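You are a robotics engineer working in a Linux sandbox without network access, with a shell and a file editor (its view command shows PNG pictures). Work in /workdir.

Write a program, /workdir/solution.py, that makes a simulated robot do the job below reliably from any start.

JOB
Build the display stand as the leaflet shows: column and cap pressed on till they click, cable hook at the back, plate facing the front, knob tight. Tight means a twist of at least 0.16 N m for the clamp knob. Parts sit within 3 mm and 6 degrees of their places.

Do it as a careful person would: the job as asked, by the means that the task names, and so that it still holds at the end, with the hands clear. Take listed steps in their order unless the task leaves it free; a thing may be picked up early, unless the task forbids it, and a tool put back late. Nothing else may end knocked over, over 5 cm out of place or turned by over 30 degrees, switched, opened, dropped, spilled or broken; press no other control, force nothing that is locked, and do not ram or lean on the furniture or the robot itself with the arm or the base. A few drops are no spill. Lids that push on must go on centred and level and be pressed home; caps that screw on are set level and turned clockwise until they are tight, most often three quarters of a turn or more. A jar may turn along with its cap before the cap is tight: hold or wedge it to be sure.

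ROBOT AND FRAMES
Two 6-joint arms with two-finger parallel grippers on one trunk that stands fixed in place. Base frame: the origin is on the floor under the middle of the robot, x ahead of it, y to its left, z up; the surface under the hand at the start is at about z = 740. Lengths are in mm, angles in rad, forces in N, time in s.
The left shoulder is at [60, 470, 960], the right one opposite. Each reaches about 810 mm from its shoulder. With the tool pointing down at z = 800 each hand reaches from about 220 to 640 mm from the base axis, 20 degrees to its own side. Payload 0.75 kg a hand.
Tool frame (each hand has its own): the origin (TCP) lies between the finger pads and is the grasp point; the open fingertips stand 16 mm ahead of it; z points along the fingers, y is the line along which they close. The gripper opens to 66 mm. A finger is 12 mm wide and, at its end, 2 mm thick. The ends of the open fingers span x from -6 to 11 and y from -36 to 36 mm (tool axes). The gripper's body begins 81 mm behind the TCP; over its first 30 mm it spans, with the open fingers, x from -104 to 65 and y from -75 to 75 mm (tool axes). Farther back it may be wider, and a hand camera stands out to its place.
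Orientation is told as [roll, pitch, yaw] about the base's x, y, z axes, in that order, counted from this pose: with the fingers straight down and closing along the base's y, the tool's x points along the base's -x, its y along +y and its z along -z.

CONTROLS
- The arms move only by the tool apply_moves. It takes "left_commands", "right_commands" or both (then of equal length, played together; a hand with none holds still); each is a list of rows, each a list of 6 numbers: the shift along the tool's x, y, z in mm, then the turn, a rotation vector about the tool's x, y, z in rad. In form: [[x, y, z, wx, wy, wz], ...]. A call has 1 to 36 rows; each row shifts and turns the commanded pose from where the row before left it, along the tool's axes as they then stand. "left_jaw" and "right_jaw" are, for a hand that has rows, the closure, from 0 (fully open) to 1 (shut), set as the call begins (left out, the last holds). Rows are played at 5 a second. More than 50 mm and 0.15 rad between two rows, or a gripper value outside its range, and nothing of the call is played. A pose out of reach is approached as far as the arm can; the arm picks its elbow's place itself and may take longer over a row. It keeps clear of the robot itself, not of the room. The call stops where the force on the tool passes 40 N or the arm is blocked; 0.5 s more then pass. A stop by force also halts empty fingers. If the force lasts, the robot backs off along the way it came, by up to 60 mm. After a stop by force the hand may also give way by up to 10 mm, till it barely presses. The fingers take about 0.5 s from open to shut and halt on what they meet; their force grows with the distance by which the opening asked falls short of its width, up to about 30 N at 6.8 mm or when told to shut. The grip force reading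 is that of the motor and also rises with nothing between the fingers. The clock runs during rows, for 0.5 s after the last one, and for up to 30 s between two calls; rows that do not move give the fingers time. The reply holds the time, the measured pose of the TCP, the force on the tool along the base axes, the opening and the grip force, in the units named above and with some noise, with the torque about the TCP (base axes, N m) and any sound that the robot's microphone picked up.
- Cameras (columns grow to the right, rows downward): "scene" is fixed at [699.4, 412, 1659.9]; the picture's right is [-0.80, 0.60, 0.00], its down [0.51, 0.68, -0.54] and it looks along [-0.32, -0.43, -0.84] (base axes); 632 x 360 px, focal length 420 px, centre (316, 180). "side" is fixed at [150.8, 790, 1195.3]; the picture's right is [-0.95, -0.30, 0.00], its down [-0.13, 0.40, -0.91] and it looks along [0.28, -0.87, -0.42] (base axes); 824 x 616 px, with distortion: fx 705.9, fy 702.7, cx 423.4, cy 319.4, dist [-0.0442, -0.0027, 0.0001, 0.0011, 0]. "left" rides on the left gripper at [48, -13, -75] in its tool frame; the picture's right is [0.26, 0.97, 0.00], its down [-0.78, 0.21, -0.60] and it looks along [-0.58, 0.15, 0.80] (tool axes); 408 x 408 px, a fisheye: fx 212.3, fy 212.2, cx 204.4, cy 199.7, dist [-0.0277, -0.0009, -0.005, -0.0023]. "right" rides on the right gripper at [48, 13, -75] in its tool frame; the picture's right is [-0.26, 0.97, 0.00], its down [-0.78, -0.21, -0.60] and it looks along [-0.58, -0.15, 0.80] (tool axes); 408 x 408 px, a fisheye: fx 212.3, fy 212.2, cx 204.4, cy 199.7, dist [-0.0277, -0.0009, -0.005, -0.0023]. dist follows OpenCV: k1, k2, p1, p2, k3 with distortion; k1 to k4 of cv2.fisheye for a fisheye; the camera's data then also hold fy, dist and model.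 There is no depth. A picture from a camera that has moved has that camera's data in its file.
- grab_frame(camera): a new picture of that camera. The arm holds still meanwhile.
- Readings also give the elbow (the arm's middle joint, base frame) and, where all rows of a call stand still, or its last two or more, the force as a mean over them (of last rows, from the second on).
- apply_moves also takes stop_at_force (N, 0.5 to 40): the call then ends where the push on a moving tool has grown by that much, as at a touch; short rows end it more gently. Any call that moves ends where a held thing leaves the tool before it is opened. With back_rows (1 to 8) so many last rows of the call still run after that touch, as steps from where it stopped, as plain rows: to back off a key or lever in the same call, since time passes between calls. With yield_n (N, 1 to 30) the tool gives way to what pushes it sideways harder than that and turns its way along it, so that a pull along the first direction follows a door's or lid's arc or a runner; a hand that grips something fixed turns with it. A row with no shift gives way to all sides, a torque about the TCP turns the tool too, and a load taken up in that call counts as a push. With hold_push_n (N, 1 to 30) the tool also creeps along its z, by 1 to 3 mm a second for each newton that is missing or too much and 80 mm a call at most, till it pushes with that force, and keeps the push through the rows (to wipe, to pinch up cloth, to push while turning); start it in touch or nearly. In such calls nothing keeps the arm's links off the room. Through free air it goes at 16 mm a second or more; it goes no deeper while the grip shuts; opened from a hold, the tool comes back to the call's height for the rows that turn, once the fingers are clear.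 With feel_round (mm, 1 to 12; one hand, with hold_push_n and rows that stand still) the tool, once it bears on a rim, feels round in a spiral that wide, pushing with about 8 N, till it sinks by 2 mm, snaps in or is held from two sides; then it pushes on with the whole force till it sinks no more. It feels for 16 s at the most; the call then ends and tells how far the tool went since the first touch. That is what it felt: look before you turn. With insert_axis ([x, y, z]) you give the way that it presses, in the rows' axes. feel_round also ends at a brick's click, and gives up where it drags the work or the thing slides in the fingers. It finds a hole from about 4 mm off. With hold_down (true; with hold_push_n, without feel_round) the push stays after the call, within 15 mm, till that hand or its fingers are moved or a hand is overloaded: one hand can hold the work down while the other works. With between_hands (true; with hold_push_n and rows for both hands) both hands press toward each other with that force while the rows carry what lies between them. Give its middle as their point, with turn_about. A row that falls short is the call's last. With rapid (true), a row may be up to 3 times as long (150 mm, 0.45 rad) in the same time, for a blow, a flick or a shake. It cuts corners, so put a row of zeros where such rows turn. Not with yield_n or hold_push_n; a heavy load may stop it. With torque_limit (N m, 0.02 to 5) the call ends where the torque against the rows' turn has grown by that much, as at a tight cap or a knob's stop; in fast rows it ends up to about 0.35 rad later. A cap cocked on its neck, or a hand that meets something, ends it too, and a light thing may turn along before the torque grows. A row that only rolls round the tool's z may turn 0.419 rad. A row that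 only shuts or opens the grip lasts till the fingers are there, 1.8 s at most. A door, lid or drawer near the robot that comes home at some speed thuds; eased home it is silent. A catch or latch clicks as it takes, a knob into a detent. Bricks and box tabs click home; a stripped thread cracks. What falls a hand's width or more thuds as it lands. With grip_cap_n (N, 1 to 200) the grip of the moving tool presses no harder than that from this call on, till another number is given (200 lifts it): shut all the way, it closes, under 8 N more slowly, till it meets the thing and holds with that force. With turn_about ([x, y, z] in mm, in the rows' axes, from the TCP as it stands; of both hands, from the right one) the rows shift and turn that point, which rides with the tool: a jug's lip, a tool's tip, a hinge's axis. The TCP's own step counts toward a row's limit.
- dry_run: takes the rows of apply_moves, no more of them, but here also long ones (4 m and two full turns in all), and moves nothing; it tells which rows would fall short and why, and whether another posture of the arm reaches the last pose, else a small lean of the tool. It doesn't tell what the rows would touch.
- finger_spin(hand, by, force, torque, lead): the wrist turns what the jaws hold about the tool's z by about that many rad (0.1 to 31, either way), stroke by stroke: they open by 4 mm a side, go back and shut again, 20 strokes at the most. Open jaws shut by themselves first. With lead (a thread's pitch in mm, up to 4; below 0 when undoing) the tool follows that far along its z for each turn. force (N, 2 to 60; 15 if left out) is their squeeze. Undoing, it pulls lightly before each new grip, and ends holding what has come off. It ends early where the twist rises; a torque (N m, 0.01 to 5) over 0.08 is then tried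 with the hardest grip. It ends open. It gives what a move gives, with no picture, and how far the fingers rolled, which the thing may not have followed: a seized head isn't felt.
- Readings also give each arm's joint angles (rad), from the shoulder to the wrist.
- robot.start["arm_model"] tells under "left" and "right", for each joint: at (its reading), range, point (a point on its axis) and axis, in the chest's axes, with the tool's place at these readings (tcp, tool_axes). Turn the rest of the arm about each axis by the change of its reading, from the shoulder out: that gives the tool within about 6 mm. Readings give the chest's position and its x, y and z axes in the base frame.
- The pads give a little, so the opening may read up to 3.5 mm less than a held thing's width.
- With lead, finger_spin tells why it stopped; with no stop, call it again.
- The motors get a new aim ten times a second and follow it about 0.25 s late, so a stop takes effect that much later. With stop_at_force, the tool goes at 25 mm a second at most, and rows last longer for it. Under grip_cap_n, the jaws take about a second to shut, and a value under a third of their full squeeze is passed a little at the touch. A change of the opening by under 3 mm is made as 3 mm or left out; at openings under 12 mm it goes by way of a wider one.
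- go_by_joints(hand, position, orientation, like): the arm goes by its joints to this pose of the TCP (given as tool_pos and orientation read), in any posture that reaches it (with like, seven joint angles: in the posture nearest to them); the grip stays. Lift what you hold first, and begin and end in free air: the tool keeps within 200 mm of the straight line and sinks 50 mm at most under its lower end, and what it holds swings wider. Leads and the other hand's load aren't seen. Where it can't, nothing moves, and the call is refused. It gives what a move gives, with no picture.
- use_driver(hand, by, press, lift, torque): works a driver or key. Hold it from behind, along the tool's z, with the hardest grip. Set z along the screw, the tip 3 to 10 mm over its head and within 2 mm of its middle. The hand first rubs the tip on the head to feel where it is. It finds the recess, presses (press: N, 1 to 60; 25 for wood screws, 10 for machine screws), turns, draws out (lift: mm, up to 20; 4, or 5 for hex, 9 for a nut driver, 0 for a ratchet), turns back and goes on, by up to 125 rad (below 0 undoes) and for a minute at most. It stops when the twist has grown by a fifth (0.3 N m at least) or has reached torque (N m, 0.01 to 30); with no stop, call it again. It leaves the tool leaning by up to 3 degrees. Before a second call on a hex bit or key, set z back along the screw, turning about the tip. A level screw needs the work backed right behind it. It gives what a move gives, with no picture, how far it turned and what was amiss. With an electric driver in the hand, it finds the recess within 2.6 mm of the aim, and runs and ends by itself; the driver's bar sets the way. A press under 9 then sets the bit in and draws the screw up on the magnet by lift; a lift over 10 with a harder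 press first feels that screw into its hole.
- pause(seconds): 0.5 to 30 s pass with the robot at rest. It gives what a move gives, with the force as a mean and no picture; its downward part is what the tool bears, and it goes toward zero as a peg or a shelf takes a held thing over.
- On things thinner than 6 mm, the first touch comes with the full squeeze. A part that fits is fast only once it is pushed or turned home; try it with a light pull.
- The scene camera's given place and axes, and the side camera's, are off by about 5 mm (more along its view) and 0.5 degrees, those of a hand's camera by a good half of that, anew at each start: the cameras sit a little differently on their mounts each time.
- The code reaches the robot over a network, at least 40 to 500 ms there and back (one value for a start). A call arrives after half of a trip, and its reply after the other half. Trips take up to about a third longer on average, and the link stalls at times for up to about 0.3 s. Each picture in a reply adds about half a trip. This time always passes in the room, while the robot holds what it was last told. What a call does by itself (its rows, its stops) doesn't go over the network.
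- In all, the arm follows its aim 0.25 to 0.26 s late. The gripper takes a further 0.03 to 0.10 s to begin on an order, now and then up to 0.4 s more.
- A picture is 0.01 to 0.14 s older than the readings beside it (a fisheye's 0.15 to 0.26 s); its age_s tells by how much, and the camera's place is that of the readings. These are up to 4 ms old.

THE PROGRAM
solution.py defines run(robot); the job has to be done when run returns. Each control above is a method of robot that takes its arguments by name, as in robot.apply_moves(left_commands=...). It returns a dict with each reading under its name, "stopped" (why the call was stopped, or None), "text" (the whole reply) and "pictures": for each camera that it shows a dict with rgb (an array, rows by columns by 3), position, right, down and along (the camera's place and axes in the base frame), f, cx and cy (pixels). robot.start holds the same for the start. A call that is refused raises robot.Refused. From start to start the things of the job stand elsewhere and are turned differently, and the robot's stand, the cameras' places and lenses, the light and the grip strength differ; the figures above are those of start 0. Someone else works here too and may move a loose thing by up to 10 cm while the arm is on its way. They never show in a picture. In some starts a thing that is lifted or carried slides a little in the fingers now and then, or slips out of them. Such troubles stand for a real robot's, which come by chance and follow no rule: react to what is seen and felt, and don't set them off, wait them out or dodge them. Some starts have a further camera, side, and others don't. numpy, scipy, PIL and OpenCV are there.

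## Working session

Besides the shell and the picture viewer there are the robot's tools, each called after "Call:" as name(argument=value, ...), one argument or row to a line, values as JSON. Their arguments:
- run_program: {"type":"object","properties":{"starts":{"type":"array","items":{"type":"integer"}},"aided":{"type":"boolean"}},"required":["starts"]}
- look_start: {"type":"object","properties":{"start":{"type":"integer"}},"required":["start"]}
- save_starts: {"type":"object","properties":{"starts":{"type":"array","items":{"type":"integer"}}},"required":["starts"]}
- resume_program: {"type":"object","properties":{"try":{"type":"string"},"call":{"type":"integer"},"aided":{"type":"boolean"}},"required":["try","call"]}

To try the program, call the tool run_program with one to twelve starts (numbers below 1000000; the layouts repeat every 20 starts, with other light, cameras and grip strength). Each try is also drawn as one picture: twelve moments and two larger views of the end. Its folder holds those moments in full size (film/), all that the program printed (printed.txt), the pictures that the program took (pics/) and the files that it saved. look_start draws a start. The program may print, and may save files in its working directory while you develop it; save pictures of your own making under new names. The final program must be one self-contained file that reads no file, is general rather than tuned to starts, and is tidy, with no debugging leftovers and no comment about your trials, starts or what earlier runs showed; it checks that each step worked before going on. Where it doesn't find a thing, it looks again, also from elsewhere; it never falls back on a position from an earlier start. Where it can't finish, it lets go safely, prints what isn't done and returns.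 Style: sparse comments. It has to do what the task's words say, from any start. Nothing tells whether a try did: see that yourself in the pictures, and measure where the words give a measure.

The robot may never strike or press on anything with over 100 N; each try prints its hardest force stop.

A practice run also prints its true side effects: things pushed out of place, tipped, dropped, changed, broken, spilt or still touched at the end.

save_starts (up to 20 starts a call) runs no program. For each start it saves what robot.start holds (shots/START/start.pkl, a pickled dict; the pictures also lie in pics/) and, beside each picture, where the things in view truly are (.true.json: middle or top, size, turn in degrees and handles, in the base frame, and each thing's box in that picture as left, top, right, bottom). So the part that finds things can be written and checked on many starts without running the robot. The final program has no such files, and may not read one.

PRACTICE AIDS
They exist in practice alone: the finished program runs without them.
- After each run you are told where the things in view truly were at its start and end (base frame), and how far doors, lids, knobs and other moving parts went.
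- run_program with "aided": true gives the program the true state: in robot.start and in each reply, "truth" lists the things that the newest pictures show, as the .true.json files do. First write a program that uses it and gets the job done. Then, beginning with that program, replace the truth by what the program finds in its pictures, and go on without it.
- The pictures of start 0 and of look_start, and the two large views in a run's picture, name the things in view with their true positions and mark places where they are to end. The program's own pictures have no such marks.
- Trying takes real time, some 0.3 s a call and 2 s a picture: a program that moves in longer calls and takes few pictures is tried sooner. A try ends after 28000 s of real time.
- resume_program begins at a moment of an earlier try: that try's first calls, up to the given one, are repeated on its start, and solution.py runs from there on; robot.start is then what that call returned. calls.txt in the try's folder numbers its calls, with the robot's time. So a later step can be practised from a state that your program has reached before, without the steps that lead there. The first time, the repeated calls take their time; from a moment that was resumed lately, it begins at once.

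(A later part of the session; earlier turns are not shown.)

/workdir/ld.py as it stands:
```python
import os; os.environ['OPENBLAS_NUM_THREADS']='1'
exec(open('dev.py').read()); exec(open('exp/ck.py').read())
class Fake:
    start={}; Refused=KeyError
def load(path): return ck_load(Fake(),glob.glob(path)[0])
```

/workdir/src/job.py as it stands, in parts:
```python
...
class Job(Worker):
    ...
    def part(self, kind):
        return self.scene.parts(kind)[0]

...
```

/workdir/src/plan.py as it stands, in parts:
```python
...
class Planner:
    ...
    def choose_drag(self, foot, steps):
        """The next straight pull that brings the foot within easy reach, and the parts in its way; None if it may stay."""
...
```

```bash
cd /workdir; cat src/belief.py src/arm.py; cat exp/dbg.py exp/ck.py exp/util.py 2>/dev/null | head -220
```

```text
# Estimation: one Kalman filter over the arms' errors, the cameras and the things

STATES = 6 * 56
# How far from its expected place an edge is sought in each round of a fit, in pixels; at 0, hints are followed.
FINE, HINTED = (2.5, 2, 1.5, 1.2, 1, 1), (0, 0, 3, 2.5, 2, 1.5, 1, 1)


def spread_of(shift, turn):
    return np.r_[np.broadcast_to(shift, 3), np.broadcast_to(turn, 3)]


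PLAY = dict.fromkeys(TURNS, spread_of(0.6, 0.02))
PLAY.update(column=spread_of(0.2, 0.004), arm=spread_of(0.5, 0.016), plate=spread_of(0.7, 0.035))


class Guess:
    """A pose, and how it changes with the filter's state."""

    def __init__(self, T, J=np.zeros((6, STATES))):
        self.T, self.J = T, J

    def __matmul__(self, other):
        other = other if isinstance(other, Guess) else Guess(other)
        return Guess(self.T @ other.T, adjoint(inv(other.T)) @ self.J + other.J)

    def inverse(self):
        return Guess(inv(self.T), -adjoint(self.T) @ self.J)


class Node:
    """A pose that is known only roughly."""

    def __init__(self, belief, guess, sigma):
        self.belief = belief
        self.index = min(set(range(STATES // 6)) - set(belief.nodes))
        self.slot = slice(6 * self.index, 6 * self.index + 6)
        belief.nodes[self.index] = self
        self.become(guess, sigma)

    def become(self, guess, sigma):
        guess = guess if isinstance(guess, Guess) else Guess(guess)
        P, k = self.belief.P, self.slot
        cross = guess.J @ P
        own = cross @ guess.J.T + np.diag(np.square(sigma))
        P[k], P[:, k] = cross, cross.T
        P[k, k] = own
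        self.T = guess.T.copy()

    def loosen(self, sigma, pivot=pose()):
        A = adjoint(pivot)
        self.belief.P[self.slot, self.slot] += A @ np.diag(np.square(sigma)) @ A.T

    def fade(self, rest, sigma, keep):
        """Lets the estimate slip back toward a pose round which it scatters by sigma."""
        faded = Guess(moved(rest, keep * difference(rest, self.T)), keep * self.guess().J)
        self.become(faded, sigma * np.sqrt(1 - keep ** 2))

    def guess(self):
        J = np.zeros((6, STATES))
        J[:, self.slot] = np.eye(6)
        return Guess(self.T, J)

    def nudge(self, d):
        self.T = moved(self.T, d)

    def forget(self):
        self.become(self.T, np.zeros(6))
        del self.belief.nodes[self.index]


class Offsets(Node):
    """Six joint offsets, kept where other nodes keep their pose."""

    def nudge(self, d):
        self.T = self.T + d


class Thing(Node):
    """A part, with its pose counted from its parent: the room (None), a hand or another part."""

    def __init__(self, belief, kind, guess, sigma, parent=None):
        super().__init__(belief, guess, sigma)
        self.kind, self.shape, self.parent = kind, SHAPES[kind], parent
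        self.rest = None

    def rest_at(self, T):
        """Takes it that the part sits on its parent at this pose, with some play."""
        self.rest = T
        self.become(T, PLAY[self.kind])

    def place(self):
        return self.parent.place() @ self.guess() if self.parent else self.guess()

    def where(self):
        return self.parent.where() @ self.T if self.parent else self.T

    def root(self):
        return self.parent.root() if isinstance(self.parent, Thing) else self

    def hand_to(self, parent, sigma):
        place = self.place()
        self.become(parent.place().inverse() @ place if parent else place, sigma)
        self.parent = parent


class Sight:
    """The edges of a shape in one view."""

    def __init__(self, view, shape, place, others=None):
        self.view, self.shape, self.place, self.others = view, shape, place, others
        self.score = self.count = self.support = 0.0
        self.hint = None

    def guess(self):
        return self.view.node.guess().inverse() @ self.place()

    def floor(self, X):
        eye = inv(X)[:3, 3]
        N = np.diag([0.0] * 3 + [0.004 ** 2] * 3)
        N[:3, :3] = (0.1 + 0.0008 * norm(eye)) ** 2 * np.eye(3) + 0.003 ** 2 * np.outer(eye, eye)
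        return N

    def search(self, uv, n, spread):
        return self.view.search(uv, n, spread)

    def measure(self, X, spread, fresh):
        if not spread:
            H = np.diag(spread_of(1, 1e4)) * (self.hint is not None)
            return H, H @ difference(X, X if self.hint is None else self.hint)
        if fresh:
            others = self.others and [(thing.shape, thing.where()) for thing in self.others]
            self.found = self.view.edges(self.shape, X, others)
        p, t, m, w, contour = self.found
        uv, n, J = self.view.linearise(X, p, t, m)
        offset, strength = self.search(uv, n, spread)
        self.count = w.sum()
        self.support = np.sum(w * strength * np.exp(-0.5 * (offset / 0.8) ** 2))
        self.score = self.support / (self.count + 3)
        weight = w * strength ** 2 / (1 + (offset / (0.6 * spread)) ** 2) ** 2 / spread ** 2
        J = np.c_[J, contour]
        H, b = J.T @ (J * weight[:, None]), J.T @ (weight * offset)
        # The last column lets blur thicken or thin the whole outline a little.
        gain = H[:6, 6] / (H[6, 6] + 1 / 0.25 ** 2)
        return H[:6, :6] - np.outer(gain, H[6, :6]), b[:6] - gain * b[6]


class Tie:
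    """The knowledge that a pose equals a given one, within sigma along each of its axes."""

    def __init__(self, guess, T, sigma):
        self.guess, self.T, self.H = guess, T, np.diag(1 / np.square(sigma))

    def floor(self, X):
        return np.zeros((6, 6))

    def measure(self, X, spread, fresh):
        return self.H, self.H @ difference(X, self.T)


def diagonal(blocks):
    M = np.zeros((6 * len(blocks),) * 2)
    for i, B in enumerate(blocks):
        M[6 * i:6 * i + 6, 6 * i:6 * i + 6] = B
    return M


class Belief:
    def __init__(self):
        self.P = np.zeros((STATES, STATES))
        self.nodes = {}

    def save(self):
        return self.P.copy(), [(node, node.T) for node in self.nodes.values()]

    def restore(self, saved):
        self.P = saved[0].copy()
        for node, T in saved[1]:
            node.T = T

    def covariance(self, guess):
        return guess.J @ self.P @ guess.J.T

    def sigma(self, guess):
        return np.sqrt(np.diag(self.covariance(guess)))

    def update(self, clues, spreads=FINE):
        """Moves the estimates till they agree with the clues: sights and ties."""
        if not clues:
            return
        before = [(node, node.T) for node in self.nodes.values()]
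        shift, slack = np.zeros(STATES), np.zeros(6 * len(clues))
        for index, spread in enumerate(spreads):
            guesses = [clue.guess() for clue in clues]
            J = np.concatenate([g.J for g in guesses])
            N = diagonal([clue.floor(g.T) for clue, g in zip(clues, guesses)])
            found = [clue.measure(moved(g.T, own), spread, index % 2 == 0)
                     for clue, g, own in zip(clues, guesses, slack.reshape(-1, 6))]
            H, b = diagonal([f[0] for f in found]), np.concatenate([f[1] for f in found])
            gain = self.P @ J.T
            K = np.linalg.inv(np.eye(len(b)) + H @ (J @ gain + N))
            pull = K @ (H @ (J @ shift + slack) + b)
            shift, slack = gain @ pull, N @ pull
            for node, T in before:
                node.T = T
                node.nudge(shift[node.slot])
        P = self.P - gain @ K @ H @ gain.T
        self.P = (P + P.T) / 2

    def absorb(self, sights, spreads=FINE, least=0.33):
        """Updates by those sights that fit well, and returns them."""
        saved = self.save()
        while sights:
            self.update(sights, spreads)
            good = [s for s in sights if s.score >= least]
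            if all(s in good or s.count < 8 for s in sights):
                return good
            self.restore(saved)
            sights = good
        return []


# One arm: its calibration and its moves

DRIFT = spread_of(0.5, 0.003)
FRICTION_LAG = np.array([0.005, 0.013, 0.007, 0.003, 0.002, 0.003])
SCATTER = np.array([0.002, 0.003, 0.003, 0.008, 0.006, 0.008])
STIFFNESS = np.array([70.0, 160.0, 200.0, 55.0, 75.0, 28.0])
OPEN = 66.0
OUT_OF_REACH = "out of reach"
# The middle of the pads, and the end of the shut fingers
PAD, TIP = np.array([3.0, 0.0, 10.0]), np.array([3.3, 0.0, 15.7])


def camera_pose(picture):
    axes = np.c_[picture["right"], picture["down"], picture["along"]]
    return pose(picture["position"], Rotation.from_matrix(axes).as_matrix())


class Arm:
    def __init__(self, robot, belief, name, sounds):
        self.robot, self.belief, self.name, self.sounds = robot, belief, name, sounds
        self.root = pose(shoulder(name) - 127 * UP)
        self.offsets = Offsets(belief, np.zeros(6), np.full(6, 0.027))
        self.base = Node(belief, self.root, spread_of(2.5, 0.006))
        self.flange = Node(belief, pose([-1, 0.3, 0]), spread_of(1.5, 0.008))
        self.drift = Node(belief, pose(), DRIFT)
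        self.reading = None
        self.note(robot.start)
        self.command = self.reading
        self.given_mount = inv(self.reading) @ camera_pose(robot.start["pictures"][name])
        self.mount = Node(belief, self.given_mount, spread_of([2.3, 2.3, 4.5], 0.006))
        self.bias, self.lag = np.zeros(6), FRICTION_LAG.copy()
        self.doubt = np.array([np.diag([0.006, 0.25 * lag]) ** 2 for lag in FRICTION_LAG])
        self.partner = self.held = self.held_width = None
        self.calibrated = self.adrift = False
        self.calibrate(robot.start["pictures"][name])

    def note(self, reply):
        value = {key[len(self.name) + 1:]: v for key, v in reply.items() if key.startswith(self.name + "_")}
        self.set_reading(pose(value["tool_pos"], Rotation.from_euler("xyz", value["orientation"]).as_matrix() @ DOWN))
        self.angles = np.delete(np.array(value["joint angles"], float), 2)
        self.width, self.force, self.twist = value["width"], norm(value["force"]), value["moment"][2]

    def set_reading(self, T):
        if self.reading is not None:
            d = difference(self.reading, T)
            self.drift.fade(pose(), DRIFT, np.exp(-(norm(d[:3]) + 150 * norm(d[3:])) / 250))
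        self.reading = T

    def call(self, control, **options):
        reply = getattr(self.robot, control)(**options)
        for arm in (self, self.partner):
            arm.note(reply)
        return self.listen(reply)

    def listen(self, reply):
        self.sounds += [line for line in reply["text"].splitlines() if line.startswith("heard")]
        return reply

    # The true pose of the tool

    def place(self):
        q = self.angles + self.offsets.T
        T = forward(self.name, q)
        J = np.zeros((6, STATES))
        J[:, self.offsets.slot] = difference(T, forward(self.name, q + 1e-5 * np.eye(6))).T / 1e-5
        rest = inv(self.root) @ self.reading @ inv(forward(self.name, self.angles))
        return self.base.guess() @ rest @ Guess(T, J) @ self.flange.guess() @ self.drift.guess()

    def where(self):
        return self.links(self.q)[1]

    @property
    def q(self):
        return inverse(self.name, self.reading, self.angles)

    def links(self, q):
        fore, tool = self.base.T @ inv(self.root) @ np.array(links(self.name, q + self.offsets.T))
        return fore, tool @ self.flange.T @ self.drift.T

    def solve(self, G, near=None):
        """The joint readings at which the tool is truly at the poses G."""
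        T = self.root @ inv(self.base.T) @ G @ inv(self.flange.T @ self.drift.T)
        return inverse(self.name, T, near) - self.offsets.T

    def calibrate(self, picture):
        """Finds where the camera sits on the hand, if a picture shows the fingers well enough."""
        sight = Sight(View(picture, self.mount, pose(), self.width), finger_edges(self.width), lambda: Guess(pose()))
        before = self.belief.save()
        best = 0.8, before
        for shift in sorted(itertools.product(range(-2, 3), range(-2, 3), range(-3, 4)), key=norm):
            sight.hint = inv(self.mount.T @ pose(np.multiply(shift, [3, 3, 4.5])))
            self.belief.update([sight], HINTED + (1, 1))
            best = max(best, (sight.score, self.belief.save()), key=lambda b: b[0])
            self.belief.restore(before)
            if best[0] > 0.85 and norm(shift) > 1:
                break
        self.belief.restore(best[1])
        self.calibrated = best[1] is not before

    def picture(self):
        picture = self.listen(self.robot.grab_frame(camera=self.name))["pictures"][self.name]
        self.set_reading(camera_pose(picture) @ inv(self.given_mount))
        if not self.calibrated and not self.held:
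            self.calibrate(picture)
        node = Node(self.belief, self.place() @ self.mount.guess(), spread_of(0.05, 0.0004))
        return View(picture, node, self.mount.T, self.width)

    # Moves

    def play(self, poses, opening=None, check=True, **options):
        """Commands these poses, one a row. Returns why the robot stopped, or None."""
        poses = np.concatenate([line(a, b, 48, 0.41 if norm(difference(a, b)[:5]) < 1e-7 else 0.145)
                                for a, b in zip([self.command, *poses], poses)])
        if opening is not None:
            options[self.name + "_jaw"] = float(np.clip(1 - opening / OPEN, 0, 1))
        for part in np.array_split(poses, (len(poses) + 35) // 36):
            rows = difference(np.concatenate([[self.command], part[:-1]]), part).round(7)
            reply = self.call("apply_moves", **{self.name + "_commands": rows.tolist()}, **options)
            stopped = reply["stopped"] or (OUT_OF_REACH if OUT_OF_REACH in reply["text"] else None)
            self.command = self.reading if stopped else part[-1]
            self.adrift |= bool(stopped) or self.force > 30
            if check and self.lost_hold():
                raise Trouble(f"the {self.held.kind} slipped out of the fingers")
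            if stopped:
                return stopped
        return None

    def lost_hold(self):
        return self.held is not None and self.width < self.held_width - 8

    def follow(self, path, opening=None, learn=True):
        """Runs through joint readings, leading each moving joint by its friction, then lets the joints rest."""
        side = np.clip(np.diff(np.vstack([self.q, path]), axis=0) / 0.0006, -1, 1)
        lead = path + self.bias + side * self.lag
        self.doubt[:, 0, 0] += min(0.001 + 0.015 * norm((path[-1] - self.q)[:5]), 0.007) ** 2
        self.doubt[:, 1, 1] += (0.03 * FRICTION_LAG) ** 2
        stopped = self.play(forward(self.name, np.vstack([lead, lead[-1], path[-1] + self.bias])), opening)
        if stopped and stopped != OUT_OF_REACH:
            raise Trouble(f"the {self.name} hand met something")
        self.adrift |= np.abs(path[-1] - self.q).max() > 0.04
        if learn and not stopped and self.force < 10 and np.abs(path[-1] - self.q).max() < 0.04:
            self.learn(np.clip(path[-1] - self.q, -0.02, 0.02), side[-1])
        return stopped

    def renew_command(self):
        """Gives the commanded pose outright: rows only add to it, and the robot resets it under overload."""
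        T = forward(self.name, self.q + self.bias)
        angles = Rotation.from_matrix(T[:3, :3] @ DOWN).as_euler("xyz")
        with contextlib.suppress(self.robot.Refused):
            self.call("go_by_joints", hand=self.name, position=T[:3, 3].tolist(), orientation=angles.tolist(),
                      like=np.insert(self.angles, 2, 0).tolist())
            self.command, self.adrift = T, False

    def learn(self, short, side):
        """Adapts each joint's sag and friction to how far it fell short, coming from the given side."""
        H = np.c_[np.ones(6), side]
        spread = dot(self.doubt, H[:, None])
        gain = spread * ((np.abs(side) == 1) / (dot(H, spread) + SCATTER ** 2))[:, None]
        self.bias = np.clip(self.bias + gain[:, 0] * short, -0.04, 0.04)
        self.lag = np.clip(self.lag + gain[:, 1] * short, 0.5 * FRICTION_LAG, 1.8 * FRICTION_LAG)
        self.doubt -= gain[:, :, None] * spread[:, None]

    def straight(self, G, step=8.0, learn=True):
        return self.follow(self.chain(line(self.where(), G, step)), learn=learn)

    def chain(self, poses, near=None):
        path = [self.q if near is None else near]
        for G in poses:
            path.append(self.solve(G, path[-1]))
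        return np.array(path[1:])

    def settle(self, G, tolerance, point=PAD, tries=3):
        """Corrects the tool's pose till a point of it is within the tolerance; height counts for less."""
        for attempt in range(tries + 1):
            T = self.where()
            error = norm((apply(G, point) - apply(T, point)) * [1, 1, 0.5])
            turn = norm(difference(T, G)[3:])
            if (error < tolerance and turn < 0.02) or attempt == tries:
                return error
            goal = pose(apply(G, point), T[:3, :3]) @ pose(-point) if turn < 0.012 else G
            self.follow(self.solve(goal, self.q)[None])

    def deflection(self, q, force, point=np.zeros(3)):
        """How far the soft joints must be commanded past q for a point of the tool to exert a force."""
        spots = apply(forward(self.name, q + 1e-5 * np.r_[np.zeros((1, 6)), np.eye(6)]), point)
        return (spots[1:] - spots[0]) @ force / 1e-5 / 1000 / STIFFNESS

    def exert(self, G, forces, point=np.zeros(3), **options):
        """Aims at the pose G while pushing with each of the forces in turn, one a row."""
        q = self.solve(G, self.q)
        return self.play(forward(self.name, np.array([q + self.bias + self.deflection(q, f, point) for f in forces])),
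                         **options)

    def relax(self):
        self.play(line(self.command, forward(self.name, self.q + self.bias), 10))

    def roll(self, angle, step, **options):
        turns = np.linspace(0, angle, int(abs(angle) / step) + 2)[1:]
        return self.play(self.command @ pose(R=rz(turns)), **options)

    def grip(self, opening):
        self.play([self.command] * 3, opening)

    def feel_for_hole(self):
        down = (-UP @ self.where()[:3, :3]).tolist()
        self.call("apply_moves", **{self.name + "_commands": [[0] * 6] * 2}, hold_push_n=4, feel_round=3.5, insert_axis=down)
        self.command = self.reading


import time
CUR={}; LOG=[]; T0=time.time(); FROM=None; SNAP=True
def pr(*a): print(f'[{JOB.robot.n}]',*a,flush=True)
def fmt(T): return f'({T[0,3]:.1f},{T[1,3]:.1f},{T[2,3]:.1f} y{np.degrees(heading(T)):.1f} t{np.degrees(lean(T)):.1f})'
def f6(d): return '['+' '.join(f'{x:.1f}' for x in d*spread_of(1,57.3))+']'
def overlay(view,items,scale=2,gamma=0.7):
    im=cv2.resize((255*(view.rgb/255.)**gamma).astype(np.uint8),None,fx=scale,fy=scale,interpolation=cv2.INTER_CUBIC)
    for shape,X,others in items:
        p,t,m,w,c=view.edges(shape,X,others)
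        if not len(p): continue
        uv,n,J=view.linearise(X,p,t,m); o,st=view.search(uv,n,1)
        for q,a,b in zip(uv,o,st):
            cv2.circle(im,tuple(((q+0.5)*scale*16-8).astype(int)),12,(0,255,0) if abs(a)<0.8 and b>0.3 else (255,0,255),-1,cv2.LINE_AA,4)
    return im
def snap(view,things,tag):
    im=overlay(view,[(t.shape,inv(view.node.T)@t.where(),[(o.shape,o.where()) for o in things if o is not t]) for t in things])
    cv2.imwrite(f'v{JOB.robot.n:04d}_{tag}.jpg',im[...,::-1])
def wrap_method(cls,name,before=None,after=None):
    f=getattr(cls,name)
    def g(s,*a,**k):
        m=before(s,*a,**k) if before else None
        r=f(s,*a,**k)
        if after: after(r,m,s,*a,**k)
        return r
    setattr(cls,name,g)
def true_of(kind,near):
    c=[t for t in JOB.robot.truth or [] if NAMES.get(t['name'],[0])[0]==kind]
    if not c: return ''
    t=min(c,key=lambda t:norm(t['centre']-near[:3,3])); return f"true{t['centre']} y{t['yaw']-90:.0f} t{t['tilt']} mine{apply(near,NAMES[t['name']][1]).round(0)}"
def _refit(r,m,s,view,thing):
    pr(f'    refit {thing.kind} {r:.2f} moved {f6(difference(m,thing.T))}')
    CUR['tag']=thing.kind
wrap_method(Scene,'refit',lambda s,v,t:t.T,_refit)
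def _cf(r,m,s,view,thing,*a):
    pr(f'    seen on post {thing.kind} {r:.2f} {fmt(thing.T)}',true_of(thing.kind,thing.where())); snap(view,s.things,'post_'+thing.kind)
wrap_method(Scene,'choose_fit',None,_cf)
wrap_method(Scene,'find',None,lambda r,m,s,kinds,views,*a:pr('  find',kinds,len(views),'views; missing',r))
def _call(r,m,s,control,**o):
    for l in r['text'].split('\n'):
        if not l.startswith(('t:','left_','right_','chest','stops so far')) and 'joints allow' not in l and l.strip(): pr('   >>',l[:200])
wrap_method(Arm,'call',None,_call)
def _settle(r,m,s,G,*a,**k): pr(f'    settle {r:.1f} in {JOB.robot.n-m} calls {f6(difference(G,s.where()))}')
wrap_method(Arm,'settle',lambda s,*a,**k:JOB.robot.n,_settle)
wrap_method(Worker,'reach',lambda s,arm,part,tool,w:pr(f'  reach {arm.name} {part.kind} at {fmt(part.where())} tilt {np.degrees(tilt(part.where()@tool)):.0f} q {arm.solve(part.where()@tool)}',true_of(part.kind,part.where())))
wrap_method(Worker,'pick',None,lambda r,m,s,arm,part,tool,w:pr(f'  picked width {arm.width} off {f6(difference(pose(PAD),part.T@tool@pose(PAD)))}'))
wrap_method(Worker,'put',lambda s,arm,spot:pr('  put',fmt(spot)))
wrap_method(Worker,'drag',lambda s,arm,foot,tool,path:pr('  drag',fmt(path[0]),fmt(path[-1])),lambda r,m,s,arm,foot,*a:pr('  dragged',fmt(foot.T),true_of('foot',foot.T)))
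def _inst(s,step,arm,seat,low): CUR.update(step=step,seat=seat); pr(f'  install {step.kind} {arm.name} low {low:.0f} entry {step.entry:.0f} tilt {np.degrees(tilt(s.part(step.base).where()@seat@inv(arm.held.T))):.0f}')
wrap_method(Job,'install',_inst,lambda r,m,s,*a:CUR.clear())
_look0=Worker.look
def _look(s,arm,*d):
    try: return _look0(s,arm,*d)
    finally:
        snap(s.views[-1],s.scene.things,d[0].kind if d else 'x')
        if 'step' in CUR and arm.held: pr('     on seat',f6(difference(s.part(CUR['step'].base).where()@CUR['seat'],arm.held.where())))
Worker.look=_look
wrap_method(Arm,'exert',None,lambda r,m,s,G,forces,*a,**k:pr(f'    exert {norm(forces[0]):.0f} d {(s.where()-G)[:3,3].round(1)} F {JOB.robot.last[s.name+"_force"]}'))
wrap_method(Arm,'roll',None,lambda r,m,arm,a,st,**k:pr(f'    roll {a:.2f} to {arm.q[5]:.2f} twist {arm.twist} w {arm.width} {r}'))
wrap_method(Arm,'learn',None,lambda r,m,arm,short,side:pr(f'        learn {arm.name[0]} short {(1e3*short).round()} side {side.round(1)} bias {(1e3*arm.bias).round()} lag {(1e3*arm.lag).round()}'))
wrap_method(Arm,'grip',None,lambda r,m,arm,o:pr(f'    grip {o:.0f} -> {arm.width}'))
wrap_method(Arm,'feel_for_hole',lambda arm:pr('    feel'))
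wrap_method(Worker,'rake',lambda s,arm,part,tool,pull:pr('  rake',pull),lambda r,m,s,arm,part,*a:pr('  raked',fmt(part.T),true_of(part.kind,part.T)))
wrap_method(Worker,'find_again',lambda s,t:pr('  find_again',t.kind))
wrap_method(Job,'push_home',lambda s,t:pr('  push_home',t.kind))
wrap_method(Job,'press_with_tips',lambda s,t:pr('  press_with_tips',t.kind))
wrap_method(Job,'seek',lambda s,t:pr('  seek',t.kind))
wrap_method(Room,'withdraw',lambda s,a:pr('    withdraw',a.name))
def _anch(r,m,s,view): pr('    anchor',r)
wrap_method(Scene,'anchor',None,_anch)
def _surv(r,m,s):
    for t in s.scene.things: pr('   ',t.kind,fmt(t.T),true_of(t.kind,t.T))
wrap_method(Job,'survey',None,_surv)
wrap_method(Job,'twist_home',None,lambda r,m,s,arm:pr(f'    twist_home {r} {arm.q[5]:.2f} twist {arm.twist}'))
wrap_method(Job,'swivel',lambda s,p,a:pr(f'  swivel {np.degrees(a):.1f}'))
class Stop(Exception): pass
TROUBLES=[0]; MOST=9; LIMIT=8500
def _rec(s,t):
    TROUBLES[0]+=t is not None
    if TROUBLES[0]>MOST: raise Stop()
wrap_method(Worker,'recover',_rec)
def _adv(s,*a):
    if time.time()-T0>LIMIT: raise Stop()
    name=a[0].kind if a else 'near'; ck_save(s,name); pr('==',name,f'real {time.time()-T0:.0f} sim {JOB.robot.t:.0f}')
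wrap_method(Job,'advance',_adv)
def run(robot):
    try: run2(robot)
    except Stop: print('STOPPED: too many troubles')
def run2(robot):
    global JOB
    if FROM:
        JOB=ck_load(robot,FROM)
        try: JOB.build()
        except Defeat as t: print('gave up',t)
        JOB.clear_hands()
    else:
        JOB=Job(Counter(robot)); JOB.run()
    pr('end',f'real {time.time()-T0:.0f}')
import pickle,io,os
class Counter:
    def __init__(s,robot,n=0): s.__dict__.update(r=robot,n=n,start=robot.start,Refused=robot.Refused,truth=robot.start.get('truth'),last=robot.start,t=0)
    def __getattr__(s,k):
        f=getattr(s.r,k)
        def g(**o):
            r=f(**o); s.n+=1; s.last=r; s.t=r.get('t',s.t)
            if 'truth' in r and r.get('pictures'): s.truth=r['truth']
            return r
        return g
def ck_save(job,name):
    robot=job.robot; ids={id(v):k for k,v in SHAPES.items()}
    class P(pickle.Pickler):
        def persistent_id(self,o):
            if isinstance(o,type) and globals().get(o.__name__) is o: return ('class',o.__name__)
            if o is robot: return ('robot',0)
            if id(o) in ids: return ('shape',ids[id(o)])
    with open(f'ck_{robot.n:04d}_{name}.pkl','wb') as f: P(f).dump(job)
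def ck_load(robot,path):
    robot=Counter(robot,int(os.path.basename(path).split('_')[1]))
    class U(pickle.Unpickler):
        def persistent_load(self,p): return globals()[p[1]] if p[0]=='class' else robot if p[0]=='robot' else SHAPES[p[1]]
    return U(open(path,'rb')).load()
import pickle,time
np.set_printoptions(suppress=True,linewidth=170,precision=2)
NAMES={'display stand foot':('foot',(55,0,28)),'column boot':('boot',(0,0,10)),'cable clip':('clip',(-14,0,7)),'height spacer':('spacer',(0,0,17.5)),'stand arm':('arm',(29.5,0,39.5)),'swivel washer':('washer',(0,0,2.5)),'mounting plate':('plate',(18,0,13)),'stand column':('column',(0,0,100)),'clamp knob':('knob',(0,0,8.5)),'column cap':('cap',(0,0,9)),'cream parts board':('board',(0,0,26))}
def true_things(tl):
    out=[]
    for t in tl:
        if t['name'] not in NAMES: continue
        n,c=NAMES[t['name']]; R=rz(np.radians(t['yaw']-90))
        if n=='plate': R=R@ry(np.radians(3))
        T=pose(np.array(t['centre'])-R@c,R)
        if n not in('plate','washer') and not t['tilt']: T[2,3]=748 if n=='board' else t['foot_top_z'][0]
        out.append((n,T,t['tilt']))
    return out
```

```bash
cd /workdir; cat rp.py; cat t21.py | head -40; cat > t40.py <<'E'
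import sys,resource,time
exec(open('rp.py').read())
def mem(): return resource.getrusage(resource.RUSAGE_SELF).ru_maxrss/1024
print('import',mem())
job=load(sys.argv[1])
print('loaded',mem())
t=time.time()
plan=job.planner.choose_drag(job.part('foot'),job.steps)
print('drag',mem(),time.time()-t, plan and (plan[0].name,[b.kind for b in plan[3]]))
E
for s in 33 29 26; do python3 t40.py runs/028_start$s/ck_0026_column.pkl; done
```

```text
exec(open('ld.py').read())
import undist
def picture(run,n):
    d=glob.glob(f'runs/{run}*')[0]
    grabs=[int(l.split()[0]) for l in open(d+'/calls.txt') if 'grab_frame' in l]
    F=[f for f in sorted(glob.glob(d+'/pics/*.png'),key=lambda f:int(f.split('/')[-1].split('_')[0])) if not f.split('/')[-1].startswith('000_')]
    f=F[grabs.index(n)]; return f.split('_')[-1][:-4],undist.load(f)
def at(job,run,n):
    name,pic=picture(run,n); arm=[a for a in job.arms if a.name==name][0]
    arm.angles=inverse(name,camera_pose(pic)@inv(arm.given_mount))
    job.robot.__dict__['grab_frame']=lambda camera:{'pictures':{name:pic}}
    return arm
src=open('exp/dbg.py').read()
exec(src[src.index('def fmt'):src.index('def snap')])
def draw(view,things,scale=2): return overlay(view,[(t.shape,inv(view.node.T)@t.where(),[(o.shape,o.where()) for o in things if o is not t]) for t in things],scale)
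# dataset: states just before choose_fit
exec(open('rp.py').read())
import re
def cases():
    for d in sorted(glob.glob('runs/025_start*')):
        run=d.split('/')[1]
        cks=sorted((int(f.split('_')[-2]),f) for f in glob.glob(d+'/ck_*.pkl'))
        last=None
        for l in open(d+'/printed.txt'):
            m=re.match(r'\[(\d+)\]     seen on post (\w+) ([\d.]+) (\(.*?\)) ?(.*)',l)
            if m:
                n=int(m[1]); c=[x for x in cks if x[0]<n][-1]
                yield run,n,m[2],float(m[3]),m[4],m[5],c
def prepare(run,n,ck):
    job=load(ck)
    for a in job.arms: a.calibrated=True; a.adrift=False
    arm=at(job,run+'/',n) if 0 else at2(job,run,n)
    if arm.partner.held is None: arm.partner.angles=posture(arm.partner,*PARK); arm.partner.reading=forward(arm.partner.name,arm.partner.angles)
    arm.width=OPEN
    return job,arm
def at2(job,run,n):
    d='runs/'+run
    grabs=[int(l.split()[0]) for l in open(d+'/calls.txt') if 'grab_frame' in l]
    F=[f for f in sorted(glob.glob(d+'/pics/*.png'),key=lambda f:int(f.split('/')[-1].split('_')[0])) if not f.split('/')[-1].startswith('000_')]
    f=F[grabs.index(n)]; name,pic=f.split('_')[-1][:-4],undist.load(f)
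    arm=[a for a in job.arms if a.name==name][0]
    arm.angles=inverse(name,camera_pose(pic)@inv(arm.given_mount))
    job.robot.__dict__['grab_frame']=lambda camera:{'pictures':{name:pic}}
    return arm
if __name__=='__main__':
    for c in cases(): print(*c[:6],c[6][0])
import 99.12890625
loaded 114.56640625
drag 908.96484375 14.460301160812378 ('right', [])
import 101.12109375
loaded 114.91015625
drag 910.390625 19.054065227508545 None
import 101.421875
loaded 115.12890625
drag 910.13671875 17.253454446792603 None
```

```bash
cd /workdir; cat src/shape.py src/view.py src/room.py
```

```text
# Shapes

def rect(x0, x1, y0, y1, r=0.0):
    e = 1e-3
    return np.array([[x1 - r + e, y0 + r], [x1 - r + e, y1 - r + e], [x0 + r, y1 - r + e], [x0 + r, y0 + r]])


def square(size, r=0.0):
    return rect(-size / 2, size / 2, -size / 2, size / 2, r)


def planes_of(points):
    return np.unique(ConvexHull(points).equations.round(4), axis=0)


def lift(xy, z):
    xy = np.asarray(xy, float)
    return np.concatenate([xy, np.full(xy.shape[:-1] + (1,), float(z))], -1)


def side_normals(core):
    d = unit(np.roll(core, -1, 0) - core)
    return np.c_[d[:, 1], -d[:, 0]]


def corner_arcs(core, count):
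    """For each corner of a polygon, outward directions that sweep round it."""
    n = side_normals(core)
    a1 = np.arctan2(n[:, 1], n[:, 0])
    a0 = np.roll(a1, 1)
    a = a0[:, None] + ((a1 - a0) % (2 * np.pi))[:, None] * np.asarray(count)
    return np.stack([np.cos(a), np.sin(a)], -1)


class Shape:
    """Convex pieces (some with a bore) and points along their rounded edges."""

    def __init__(self, step=1.5):
        self.step = step
        self.pieces, self.corners, self.rows = [], [], []

    def solid(self, points, bore=None):
        self.pieces.append((planes_of(points), bore))
        self.corners.append(np.asarray(points, float))

    def edge(self, a, b, n1, n2, radius=0.0, weight=1.0):
        a, b = np.asarray(a, float), np.asarray(b, float)
        length = np.linalg.norm(b - a)
        count = int(round(length / self.step))
        for f in (np.arange(count) + 0.5) / max(count, 1):
            self.rows.append(np.r_[a + f * (b - a), (b - a) / length, unit(n1), unit(n2), radius, weight])

    def rim(self, core, r, z, up, slope, fillet, weight, inward=False, frame=np.eye(4), painted=False):
        normals = side_normals(core)
        spots = []
        for a, b, n in zip(core, np.roll(core, -1, 0), normals):
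            count = int(round(np.linalg.norm(b - a) / self.step))
            spots += [(a + (b - a) * (i + 0.5) / count + r * n, n) for i in range(count)]
        count = int(round(r * np.pi / 2 / self.step))
        if count:
            for c, arc in zip(core, corner_arcs(core, (np.arange(count) + 0.5) / count)):
                spots += [(c + r * n, n) for n in arc]
        for p, n in spots:
            side = unit(lift(-n if inward else n, slope))
            top = unit(side + 0.05 * UP) if painted else up * UP
            a = lift(p, z) - fillet * (side + top) / (1 + side @ top)
            R = frame[:3, :3]
            self.rows.append(np.r_[apply(frame, a), R @ [-n[1], n[0], 0], R @ side, R @ top, fillet, weight])

    def prism(self, core, r, z0, z1, taper=0.0, fillet=0.7, bore=None, rims=(1.0, 1.0), sides=1.0, frame=np.eye(4)):
        """A polygon grown by r, between two heights; its top is narrower by taper on each side."""
        normals = side_normals(core)
        before = np.roll(normals, 1, 0)
        round_one = np.ptp(core, axis=0).max() < 0.1
        top = core if round_one else core - taper * (normals + before) / (1 + dot(normals, before))[:, None]
        r_top = r - taper if round_one else r
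        slope = taper / (z1 - z0)
        arcs = corner_arcs(core, np.linspace(0, 1, 5 if r > 5 else 3))
        points = np.concatenate([lift(core[:, None] + r * arcs, z0), lift(top[:, None] + r_top * arcs, z1)])
        hole = None
        if bore is not None:
            around = (bore[0][:, None] + bore[1] * corner_arcs(bore[0], np.linspace(0, 1, 4))).reshape(-1, 2)
            hole = planes_of(apply(frame, np.r_[lift(around, z0 - 50), lift(around, z1 + 50)]))
        self.solid(apply(frame, points.reshape(-1, 3)), hole)
        for ring, radius, z, up, weight in ((core, r, z0, -1, rims[0]), (top, r_top, z1, 1, rims[1])):
            if weight:
                self.rim(ring, radius, z, up, slope, fillet, weight, frame=frame)
                if bore is not None:
                    self.rim(bore[0], bore[1], z, up, 0.0, min(fillet, 0.5), weight, True, frame)
        if sides:
            R = frame[:3, :3]
            for a, b, n1, n2 in zip(core, top, before, normals):
                self.edge(apply(frame, lift(a, z0 + fillet)), apply(frame, lift(b, z1 - fillet)),
                          R @ lift(n1, slope), R @ lift(n2, slope), (r + r_top) / 2, sides)

    def wire(self, path, radius):
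        path = np.asarray(path, float)
        for a, b in zip(path, path[1:]):
            out, up = unit(np.cross(b - a, [0, 0, 1])), np.array([0, 0, 1.0])
            for n1, n2 in ((out, up), (up, -out), (-out, -up), (-up, out)):
                self.edge(a, b, n1, n2, radius)
            self.solid([end + 0.9 * radius * n for end in (a, b) for n in (out, up, -out, -up)])

    def box(self, x0, x1, y0, y1, z0, z1):
        self.solid(list(itertools.product((x0, x1), (y0, y1), (z0, z1))))

    def done(self):
        E = np.array(self.rows).reshape(-1, 14)
        n1, n2, r = E[:, 6:9], E[:, 9:12], E[:, 12:13]
        buried = [self.distance(E[:, :3] + a * (r + 0.4) - 0.3 * b) < 0 for a, b in ((n1, n2), (n2, n1))]
        E = E[~buried[0] & ~buried[1]]
        self.axis, self.along, self.n1, self.n2 = E[:, 0:3], E[:, 3:6], E[:, 6:9], E[:, 9:12]
        self.radius, self.weight = E[:, 12], E[:, 13]
        self.points = np.concatenate(self.corners)
        self.centre, self.half = (self.points.min(0) + self.points.max(0)) / 2, np.ptp(self.points, axis=0) / 2
        self.reach = np.linalg.norm(self.points - self.centre, axis=1).max()
        return self

    def blocked(self, P, eye, margin=0.0):
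        """Which of the straight lines from the points P to the eye pass through this shape."""
        hit = np.zeros(len(P), bool)
        margin = np.reshape(margin, (-1, 1))
        for planes, bore in self.pieces:
            t0, t1 = span(planes, P, eye, margin)
            inside = t0 < t1
            if bore is not None and inside.any():
                s0, s1 = span(bore, P, eye, -margin)
                inside &= (t0 < s0) | (t1 > s1)
            hit |= inside
        return hit

    def distance(self, P):
        """Roughly how far the points lie outside the shape."""
        best = np.full(P.shape[:-1], np.inf)
        for planes, bore in self.pieces:
            d = (P @ planes[:, :3].T + planes[:, 3]).max(-1)
            if bore is not None:
                d = np.maximum(d, -(P @ bore[:, :3].T + bore[:, 3]).max(-1))
            best = np.minimum(best, d)
        return best

    def skin(self, spacing):
        """Points spread over the surface."""
        spots = []
        for corners in self.corners:
            for a, b, c in corners[ConvexHull(corners).simplices]:
                n = int(max(norm(a - b), norm(b - c), norm(c - a)) / (0.6 * spacing)) + 1
                i, j = np.triu_indices(n + 1)
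                spots.append(a + np.outer(i, b - a) / n + np.outer(j - i, c - a) / n)
        spots = np.concatenate([self.points] + spots)
        return spots[np.unique(np.floor(spots / spacing), axis=0, return_index=True)[1]]

    def outline(self, eye, stride=1):
        """The edge points seen from the eye: place, direction, outward side, weight, whether a contour."""
        k = slice(stride // 2, None, stride)
        a, t, n1, n2, r, w = self.axis[k], self.along[k], self.n1[k], self.n2[k], self.radius[k], self.weight[k]
        v = eye - a
        front1, front2 = dot(n1, v) > r, dot(n2, v) > r
        contour = front1 != front2
        keep = contour | (front1 & front2 & (r < 1.6))
        a, t, n1, n2, r, w, v, contour = (x[keep] for x in (a, t, n1, n2, r, w, v, contour))
        v = v - dot(v, t)[:, None] * t
        sine = np.clip(r / (np.linalg.norm(v, axis=1) + 1e-9), 0, 1)[:, None]
        m = unit(np.cross(t, v))
        m *= np.sign(dot(m, n1 + n2))[:, None]
        m = np.where(contour[:, None], m * np.sqrt(1 - sine ** 2) + unit(v) * sine, unit(n1 + n2))
        p = a + r[:, None] * m
        keep = ~self.blocked(p + m * (0.25 + 0.45 * np.minimum(r, 1.6))[:, None], eye)
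        return p[keep], t[keep], m[keep], w[keep], contour[keep]


def span(planes, P, eye, margin):
    start = P @ planes[:, :3].T + planes[:, 3] - margin
    rate = (eye - P) @ planes[:, :3].T
    rate = np.where(np.abs(rate) < 1e-9, 1e-9, rate)
    t = -start / rate
    return np.where(rate < 0, t, 0).max(1).clip(0, None), np.where(rate > 0, t, 1).min(1).clip(None, 1)


# Pictures

LENS_CIRCLE = 1.055


class View:
    """One picture of a hand's fisheye camera; its node is the camera's pose in the room."""

    def __init__(self, picture, node, mount, width):
        self.rgb = np.ascontiguousarray(picture["rgb"])
        self.image = self.rgb.astype(np.float32)
        self.f = np.array([picture["f"], picture["fy"]])
        self.c = np.array([picture["cx"], picture["cy"]])
        self.dist = [float(k) for k in picture["dist"]]
        self.node, self.mount, self.width = node, mount, width
        self.screens = []

    def project(self, P):
        x, y, z = np.moveaxis(P, -1, 0)
        r = np.sqrt(x * x + y * y + 1e-12)
        t = np.arctan2(r, z)
        scale = t * self.stretch(t) / r
        return np.stack([v * scale * f + c for v, f, c in zip((x, y), self.f.tolist(), self.c.tolist())], -1)

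    def stretch(self, angle):
        k, t2 = self.dist, np.minimum(angle, 1.3) ** 2
        return 1 + t2 * (k[0] + t2 * (k[1] + t2 * (k[2] + t2 * k[3])))

    def rays(self, uv):
        xy = (np.asarray(uv, float) - self.c) / self.f
        t = rd = norm(xy) + 1e-9
        for _ in range(6):
            t = rd / self.stretch(t)
        return np.concatenate([xy * (np.sin(t) / rd)[..., None], np.cos(t)[..., None]], -1)

    def inside(self, uv, border=4):
        framed = ((uv > border) & (uv < np.array(self.rgb.shape[1::-1]) - 1 - border)).all(-1)
        return framed & (norm(uv - self.c) < LENS_CIRCLE * self.f[0] - border)

    def sample(self, uv, image):
        flat = uv.reshape(-1, 2).astype(np.float32)
        count = len(flat)
        flat = np.concatenate([flat, np.zeros((1024 - count % 1024, 2), np.float32)])
        out = cv2.remap(image, flat.reshape(-1, 1024, 2), None, cv2.INTER_LINEAR, borderMode=cv2.BORDER_REPLICATE)
        return out.reshape((len(flat),) + image.shape[2:])[:count].reshape(uv.shape[:-1] + image.shape[2:])

    def behind_hand(self, P, margin=1.2):
        """Which points, given in the camera's frame, the gripper hides."""
        Q, eye = apply(self.mount, P), self.mount[:3, 3]
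        hidden = unit(Q - eye)[:, 2] < 0.07
        for s in (1, -1):
            flip, shift = np.array([1, s, 1]), np.array([0, self.width / 2, 0])
            hidden |= FINGER.blocked(Q * flip - shift, eye * flip - shift, margin)
        return hidden

    def hidden(self, P, others):
        """Which points, given in the camera's frame, are out of view."""
        hidden = ~self.inside(self.project(P))
        hidden[~hidden] = self.behind_hand(P[~hidden])
        for shape, T in self.screens + list(others):
            X = inv(T) @ self.node.T
            Q, eye = apply(X, P), X[:3, 3]
            share = np.clip((Q - eye) @ (shape.centre - eye) / (dot(Q - eye, Q - eye) + 1e-9), 0, 1)
            near = ~hidden & (norm(eye + share[:, None] * (Q - eye) - shape.centre) < shape.reach)
            if near.any():
                hidden[near] = shape.blocked(Q[near], eye)
        return hidden

    def edges(self, shape, X, others=(), spacing=3.0):
        """The visible edge points of a shape whose pose in the camera's frame is X."""
        eye = inv(X)[:3, 3]
        near = max(norm(eye - shape.centre) - 0.5 * shape.reach, 60)
        found = shape.outline(eye, max(1, int(round(spacing * near / self.f[0] / shape.step))))
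        P = apply(X, found[0] + 0.5 * found[2])
        keep = self.inside(self.project(P)) if others is None else ~self.hidden(P, others)
        return [column[keep] for column in found]

    def linearise(self, X, p, t, m):
        """Pixel places, outward pixel normals, and the pixels gained along these by small moves of the shape."""
        pc = apply(X, p)
        uv = self.project(pc)
        J = np.stack([(self.project(pc + 0.01 * e) - uv) / 0.01 for e in X[:3, :3].T], -1)
        d = unit(np.einsum("nij,nj->ni", J, t))
        n = np.c_[d[:, 1], -d[:, 0]]
        n *= np.where(dot(n, np.einsum("nij,nj->ni", J, m)) < 0, -1, 1)[:, None]
        g = np.einsum("ni,nij->nj", n, J)
        return uv, n, np.c_[g, np.cross(p, g)]

    def search(self, uv, n, spread):
        """The offset of the likeliest picture edge near each point, and its strength from 0 to 1."""
        reach = np.ceil(2.2 * spread + 0.5) + 1
        s = np.arange(-reach, reach + 0.01, 0.5)
        sideways = np.array([-1.5, -0.5, 0.5, 1.5])[:, None] * np.c_[-n[:, 1], n[:, 0]][:, None, None]
        colour = self.sample(uv[:, None, None] + s[:, None, None] * n[:, None, None] + sideways, self.image).mean(2)
        step = norm(colour[:, 3:] - colour[:, :-3]) / np.sqrt(3)
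        level = (colour[:, 3:] + colour[:, :-3]).mean(-1) / 2
        strength = (step ** 2 / (step ** 2 + (3.0 + 0.08 * level) ** 2))[:, 1:-1]
        s = ((s[3:] + s[:-3]) / 2)[1:-1]
        a, b, c = step[:, :-2], step[:, 1:-1], step[:, 2:]
        merit = np.where((b >= a) & (b > c), strength * b ** 0.3, 0) * np.exp(-0.5 * (s / (1.3 * spread)) ** 2)
        k = np.arange(len(uv)), merit.argmax(1)
        offset = s[k[1]] + 0.25 * np.clip((a[k] - c[k]) / np.minimum(a[k] - 2 * b[k] + c[k], -1e-6), -1, 1)
        return offset, strength[k] * (merit[k] > 0)


# Keeping clear of things

FAR = 30.0
FLOOR = block(-500, 1500, -1500, 1500, 0, TABLE)
PLATFORM = block(-200, 185, -600, 600, 700, 836)
FOREARM = block(0, FORE + 25, -32, 32, -32, 32)
JAWS = block(-25, 30, -60, 60, -80, 16)


class Cloud:
    """Points on a body, each with a margin, in small groups."""

    def __init__(self, points, margins, cell=30.0, size=16):
        group = np.unique(np.floor(points / cell), axis=0, return_inverse=True)[1].ravel()
        members = [np.flatnonzero(group == g) for g in range(group.max() + 1)]
        index = np.array([np.resize(m[i:i + size], size) for m in members for i in range(0, len(m), size)])
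        self.points, self.margins = points[index], np.broadcast_to(margins, len(points))[index]
        self.centres = self.points.mean(1)
        self.radii = (norm(self.points - self.centres[:, None]) + self.margins).max(1)

    def gap(self, poses, obstacles, limit=FAR):
        """For each pose of the body, its distance from the obstacles, up to the limit."""
        best = np.full(len(poses), float(limit))
        for shape, T in obstacles:
            local = inv(T) @ poses
            outside = np.clip(np.abs(apply(local, self.centres) - shape.centre) - shape.half, 0, None)
            i, j = np.nonzero(norm(outside) < self.radii + limit)
            if len(i):
                np.minimum.at(best, i, (shape.distance(apply(local[i], self.points[j])) - self.margins[j]).min(1))
        return best


def finger_cloud():
    fine, coarse = FINGER.skin(4), FINGER.skin(9)
    return np.r_[fine[fine[:, 2] > -10], coarse[coarse[:, 2] <= -10]]


FINGER_POINTS, GRIPPER_POINTS = finger_cloud(), GRIPPER.skin(12)
FOREARM_CLOUD = Cloud(np.outer(np.arange(0, FORE + 1, 20), [1, 0, 0]), 36.0)
SKINS = {kind: shape.skin(6) for kind, shape in SHAPES.items() if kind != "board"}


def hand_cloud(width, held=None):
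    """The hand with its fingers this far apart, and the part that it holds."""
    finger = FINGER_POINTS + [0, width / 2, 0]
    points = np.r_[finger, finger * [1, -1, 1], GRIPPER_POINTS]
    margins = np.clip(-points[:, 2] / 16, 0, 6)
    if held:
        skin = apply(held.T, SKINS[held.kind])
        points, margins = np.r_[points, skin], np.r_[margins, np.zeros(len(skin))]
    return Cloud(points, margins)


empty_hand = functools.cache(hand_cloud)


def bodies(arm):
    fore, tool = arm.links(arm.q)
    return [(GRIPPER, tool), (JAWS, tool), (FOREARM, fore)]


class Room:
    def __init__(self):
        self.things, self.fixtures = [], []
        self.random = np.random.default_rng(0)

    def obstacles(self, skip=()):
        things = [(t.shape, t.where()) for t in self.things if t not in skip and t.root().parent is None]
        return [(FLOOR, pose()), (PLATFORM, pose())] + self.fixtures + things

    def gap(self, arm, q, cloud, obstacles, limit=FAR):
        fore, tool = arm.links(q)
        return np.minimum(cloud.gap(tool, obstacles, limit), FOREARM_CLOUD.gap(fore, obstacles, limit))

    def route(self, arm, goal, cloud, margin=20.0):
        """Joint readings, a row apart, that lead to the goal through free air."""
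        obstacles = self.obstacles() + bodies(arm.partner)
        ends = np.array([arm.q, goal])
        tools = arm.links(ends)[1]
        room_at_ends = self.gap(arm, ends, cloud, obstacles)
        known = {}

        def free(i, j):
            if (i, j) not in known:
                path = joint_line(arm.name, stops[i], stops[j], 14, 0.1)
                away = [norm(difference(T, arm.links(path)[1]) * spread_of(1, 100)) for T in tools]
                need = np.minimum(margin, np.min(room_at_ends[:, None] - 1 + margin / 100 * np.array(away), 0))
                known[i, j] = (self.gap(arm, path, cloud, obstacles) >= need).all()
            return known[i, j]

        stops = list(ends)
        for extra in (0, 10, 30, 60):
            while len(stops) < 2 + extra:
                share = self.random.choice([0, 1, self.random.random()])
                T = forward(arm.name, ends[0] + share * (ends[1] - ends[0]))
                T[:3, 3] += self.random.normal(size=3) * extra + UP * self.random.uniform(20, 200)
                T[:2, 3] += unit((shoulder(arm.name) - T[:3, 3])[:2]) * self.random.uniform(0, 120)
                q = inverse(arm.name, T, ends[0] + share * (ends[1] - ends[0]))
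                if np.isfinite(strain(q)):
                    stops.append(q)
            length = norm((np.array(stops)[:, None] - stops) * [1, 1, 1, 0.5, 0.5, 0.3]) + 0.05
            ways = [(0, 1)] + [(0, i, 1) for i in range(2, len(stops))]
            ways += [(0, i, j, 1) for i, j in itertools.permutations(range(2, len(stops)), 2)]
            for way in sorted(ways, key=lambda w: length[w[:-1], w[1:]].sum()):
                legs = sorted(zip(way, way[1:]), key=lambda leg: min(leg))
                if all(known.get(leg, True) for leg in legs) and all(free(*leg) for leg in legs):
                    return np.concatenate([joint_line(arm.name, stops[i], stops[j]) for i, j in zip(way, way[1:])])
        if margin > 10:
            return self.route(arm, goal, cloud, margin / 2)
        raise Trouble(f"no free way for the {arm.name} arm")

    def travel(self, arm, goal, opening=None):
        if not np.isfinite(strain(goal, True)):
            raise Trouble(f"the {arm.name} arm cannot reach that far")
        if arm.adrift:
            arm.renew_command()
        path = self.route(arm, goal, hand_cloud(max(opening or 0, arm.width), arm.held))
        eased = np.vstack([(arm.q + path[0]) / 2, path[:-1], (3 * path[-1] + np.vstack([arm.q, path])[-2]) / 4, goal])
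        stopped = arm.follow(eased, opening)
        if stopped or np.abs(arm.q - goal).max() > 0.15:
            raise Trouble(f"the {arm.name} arm did not arrive ({stopped or 'other posture'})")

    def withdraw(self, arm):
        """Draws the hand straight out into free air."""
        T, cloud, obstacles = arm.where(), hand_cloud(arm.width, arm.held), self.obstacles()
        back, home = -T[:3, 2], unit((shoulder(arm.name) - T[:3, 3]) * [1, 1, 0])
        best = -np.inf, T
        for length, way in itertools.product((60, 90, 120), (back, UP, back + unit(back * [1, 1, 0]), back + home)):
            G = pose(length * unit(way)) @ T
            path = arm.chain(line(T, G, 5))
            gap = self.gap(arm, np.vstack([arm.q, path]), cloud, obstacles)
            merit = min(gap[-1], 15) + 5 * min(gap.min() - min(gap[0], 4), 0) - length / 30 - min(strain(path[-1]), 20)
            best = max(best, (merit, G), key=lambda b: b[0])
        arm.straight(best[1], learn=False)


def joint_line(hand, a, b, step=26.0, turn=0.12):
    T = forward(hand, a + np.linspace(0, 1, 9)[:, None] * (b - a))
    d = difference(T[:-1], T[1:])
    count = int(8 * max(norm(d[:, :3]).max() / step, norm(d[:, 3:]).max() / turn, np.abs(b - a).max() / 8 / 0.15)) + 1
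    return a + np.linspace(0, 1, count + 1)[1:, None] * (b - a)
```

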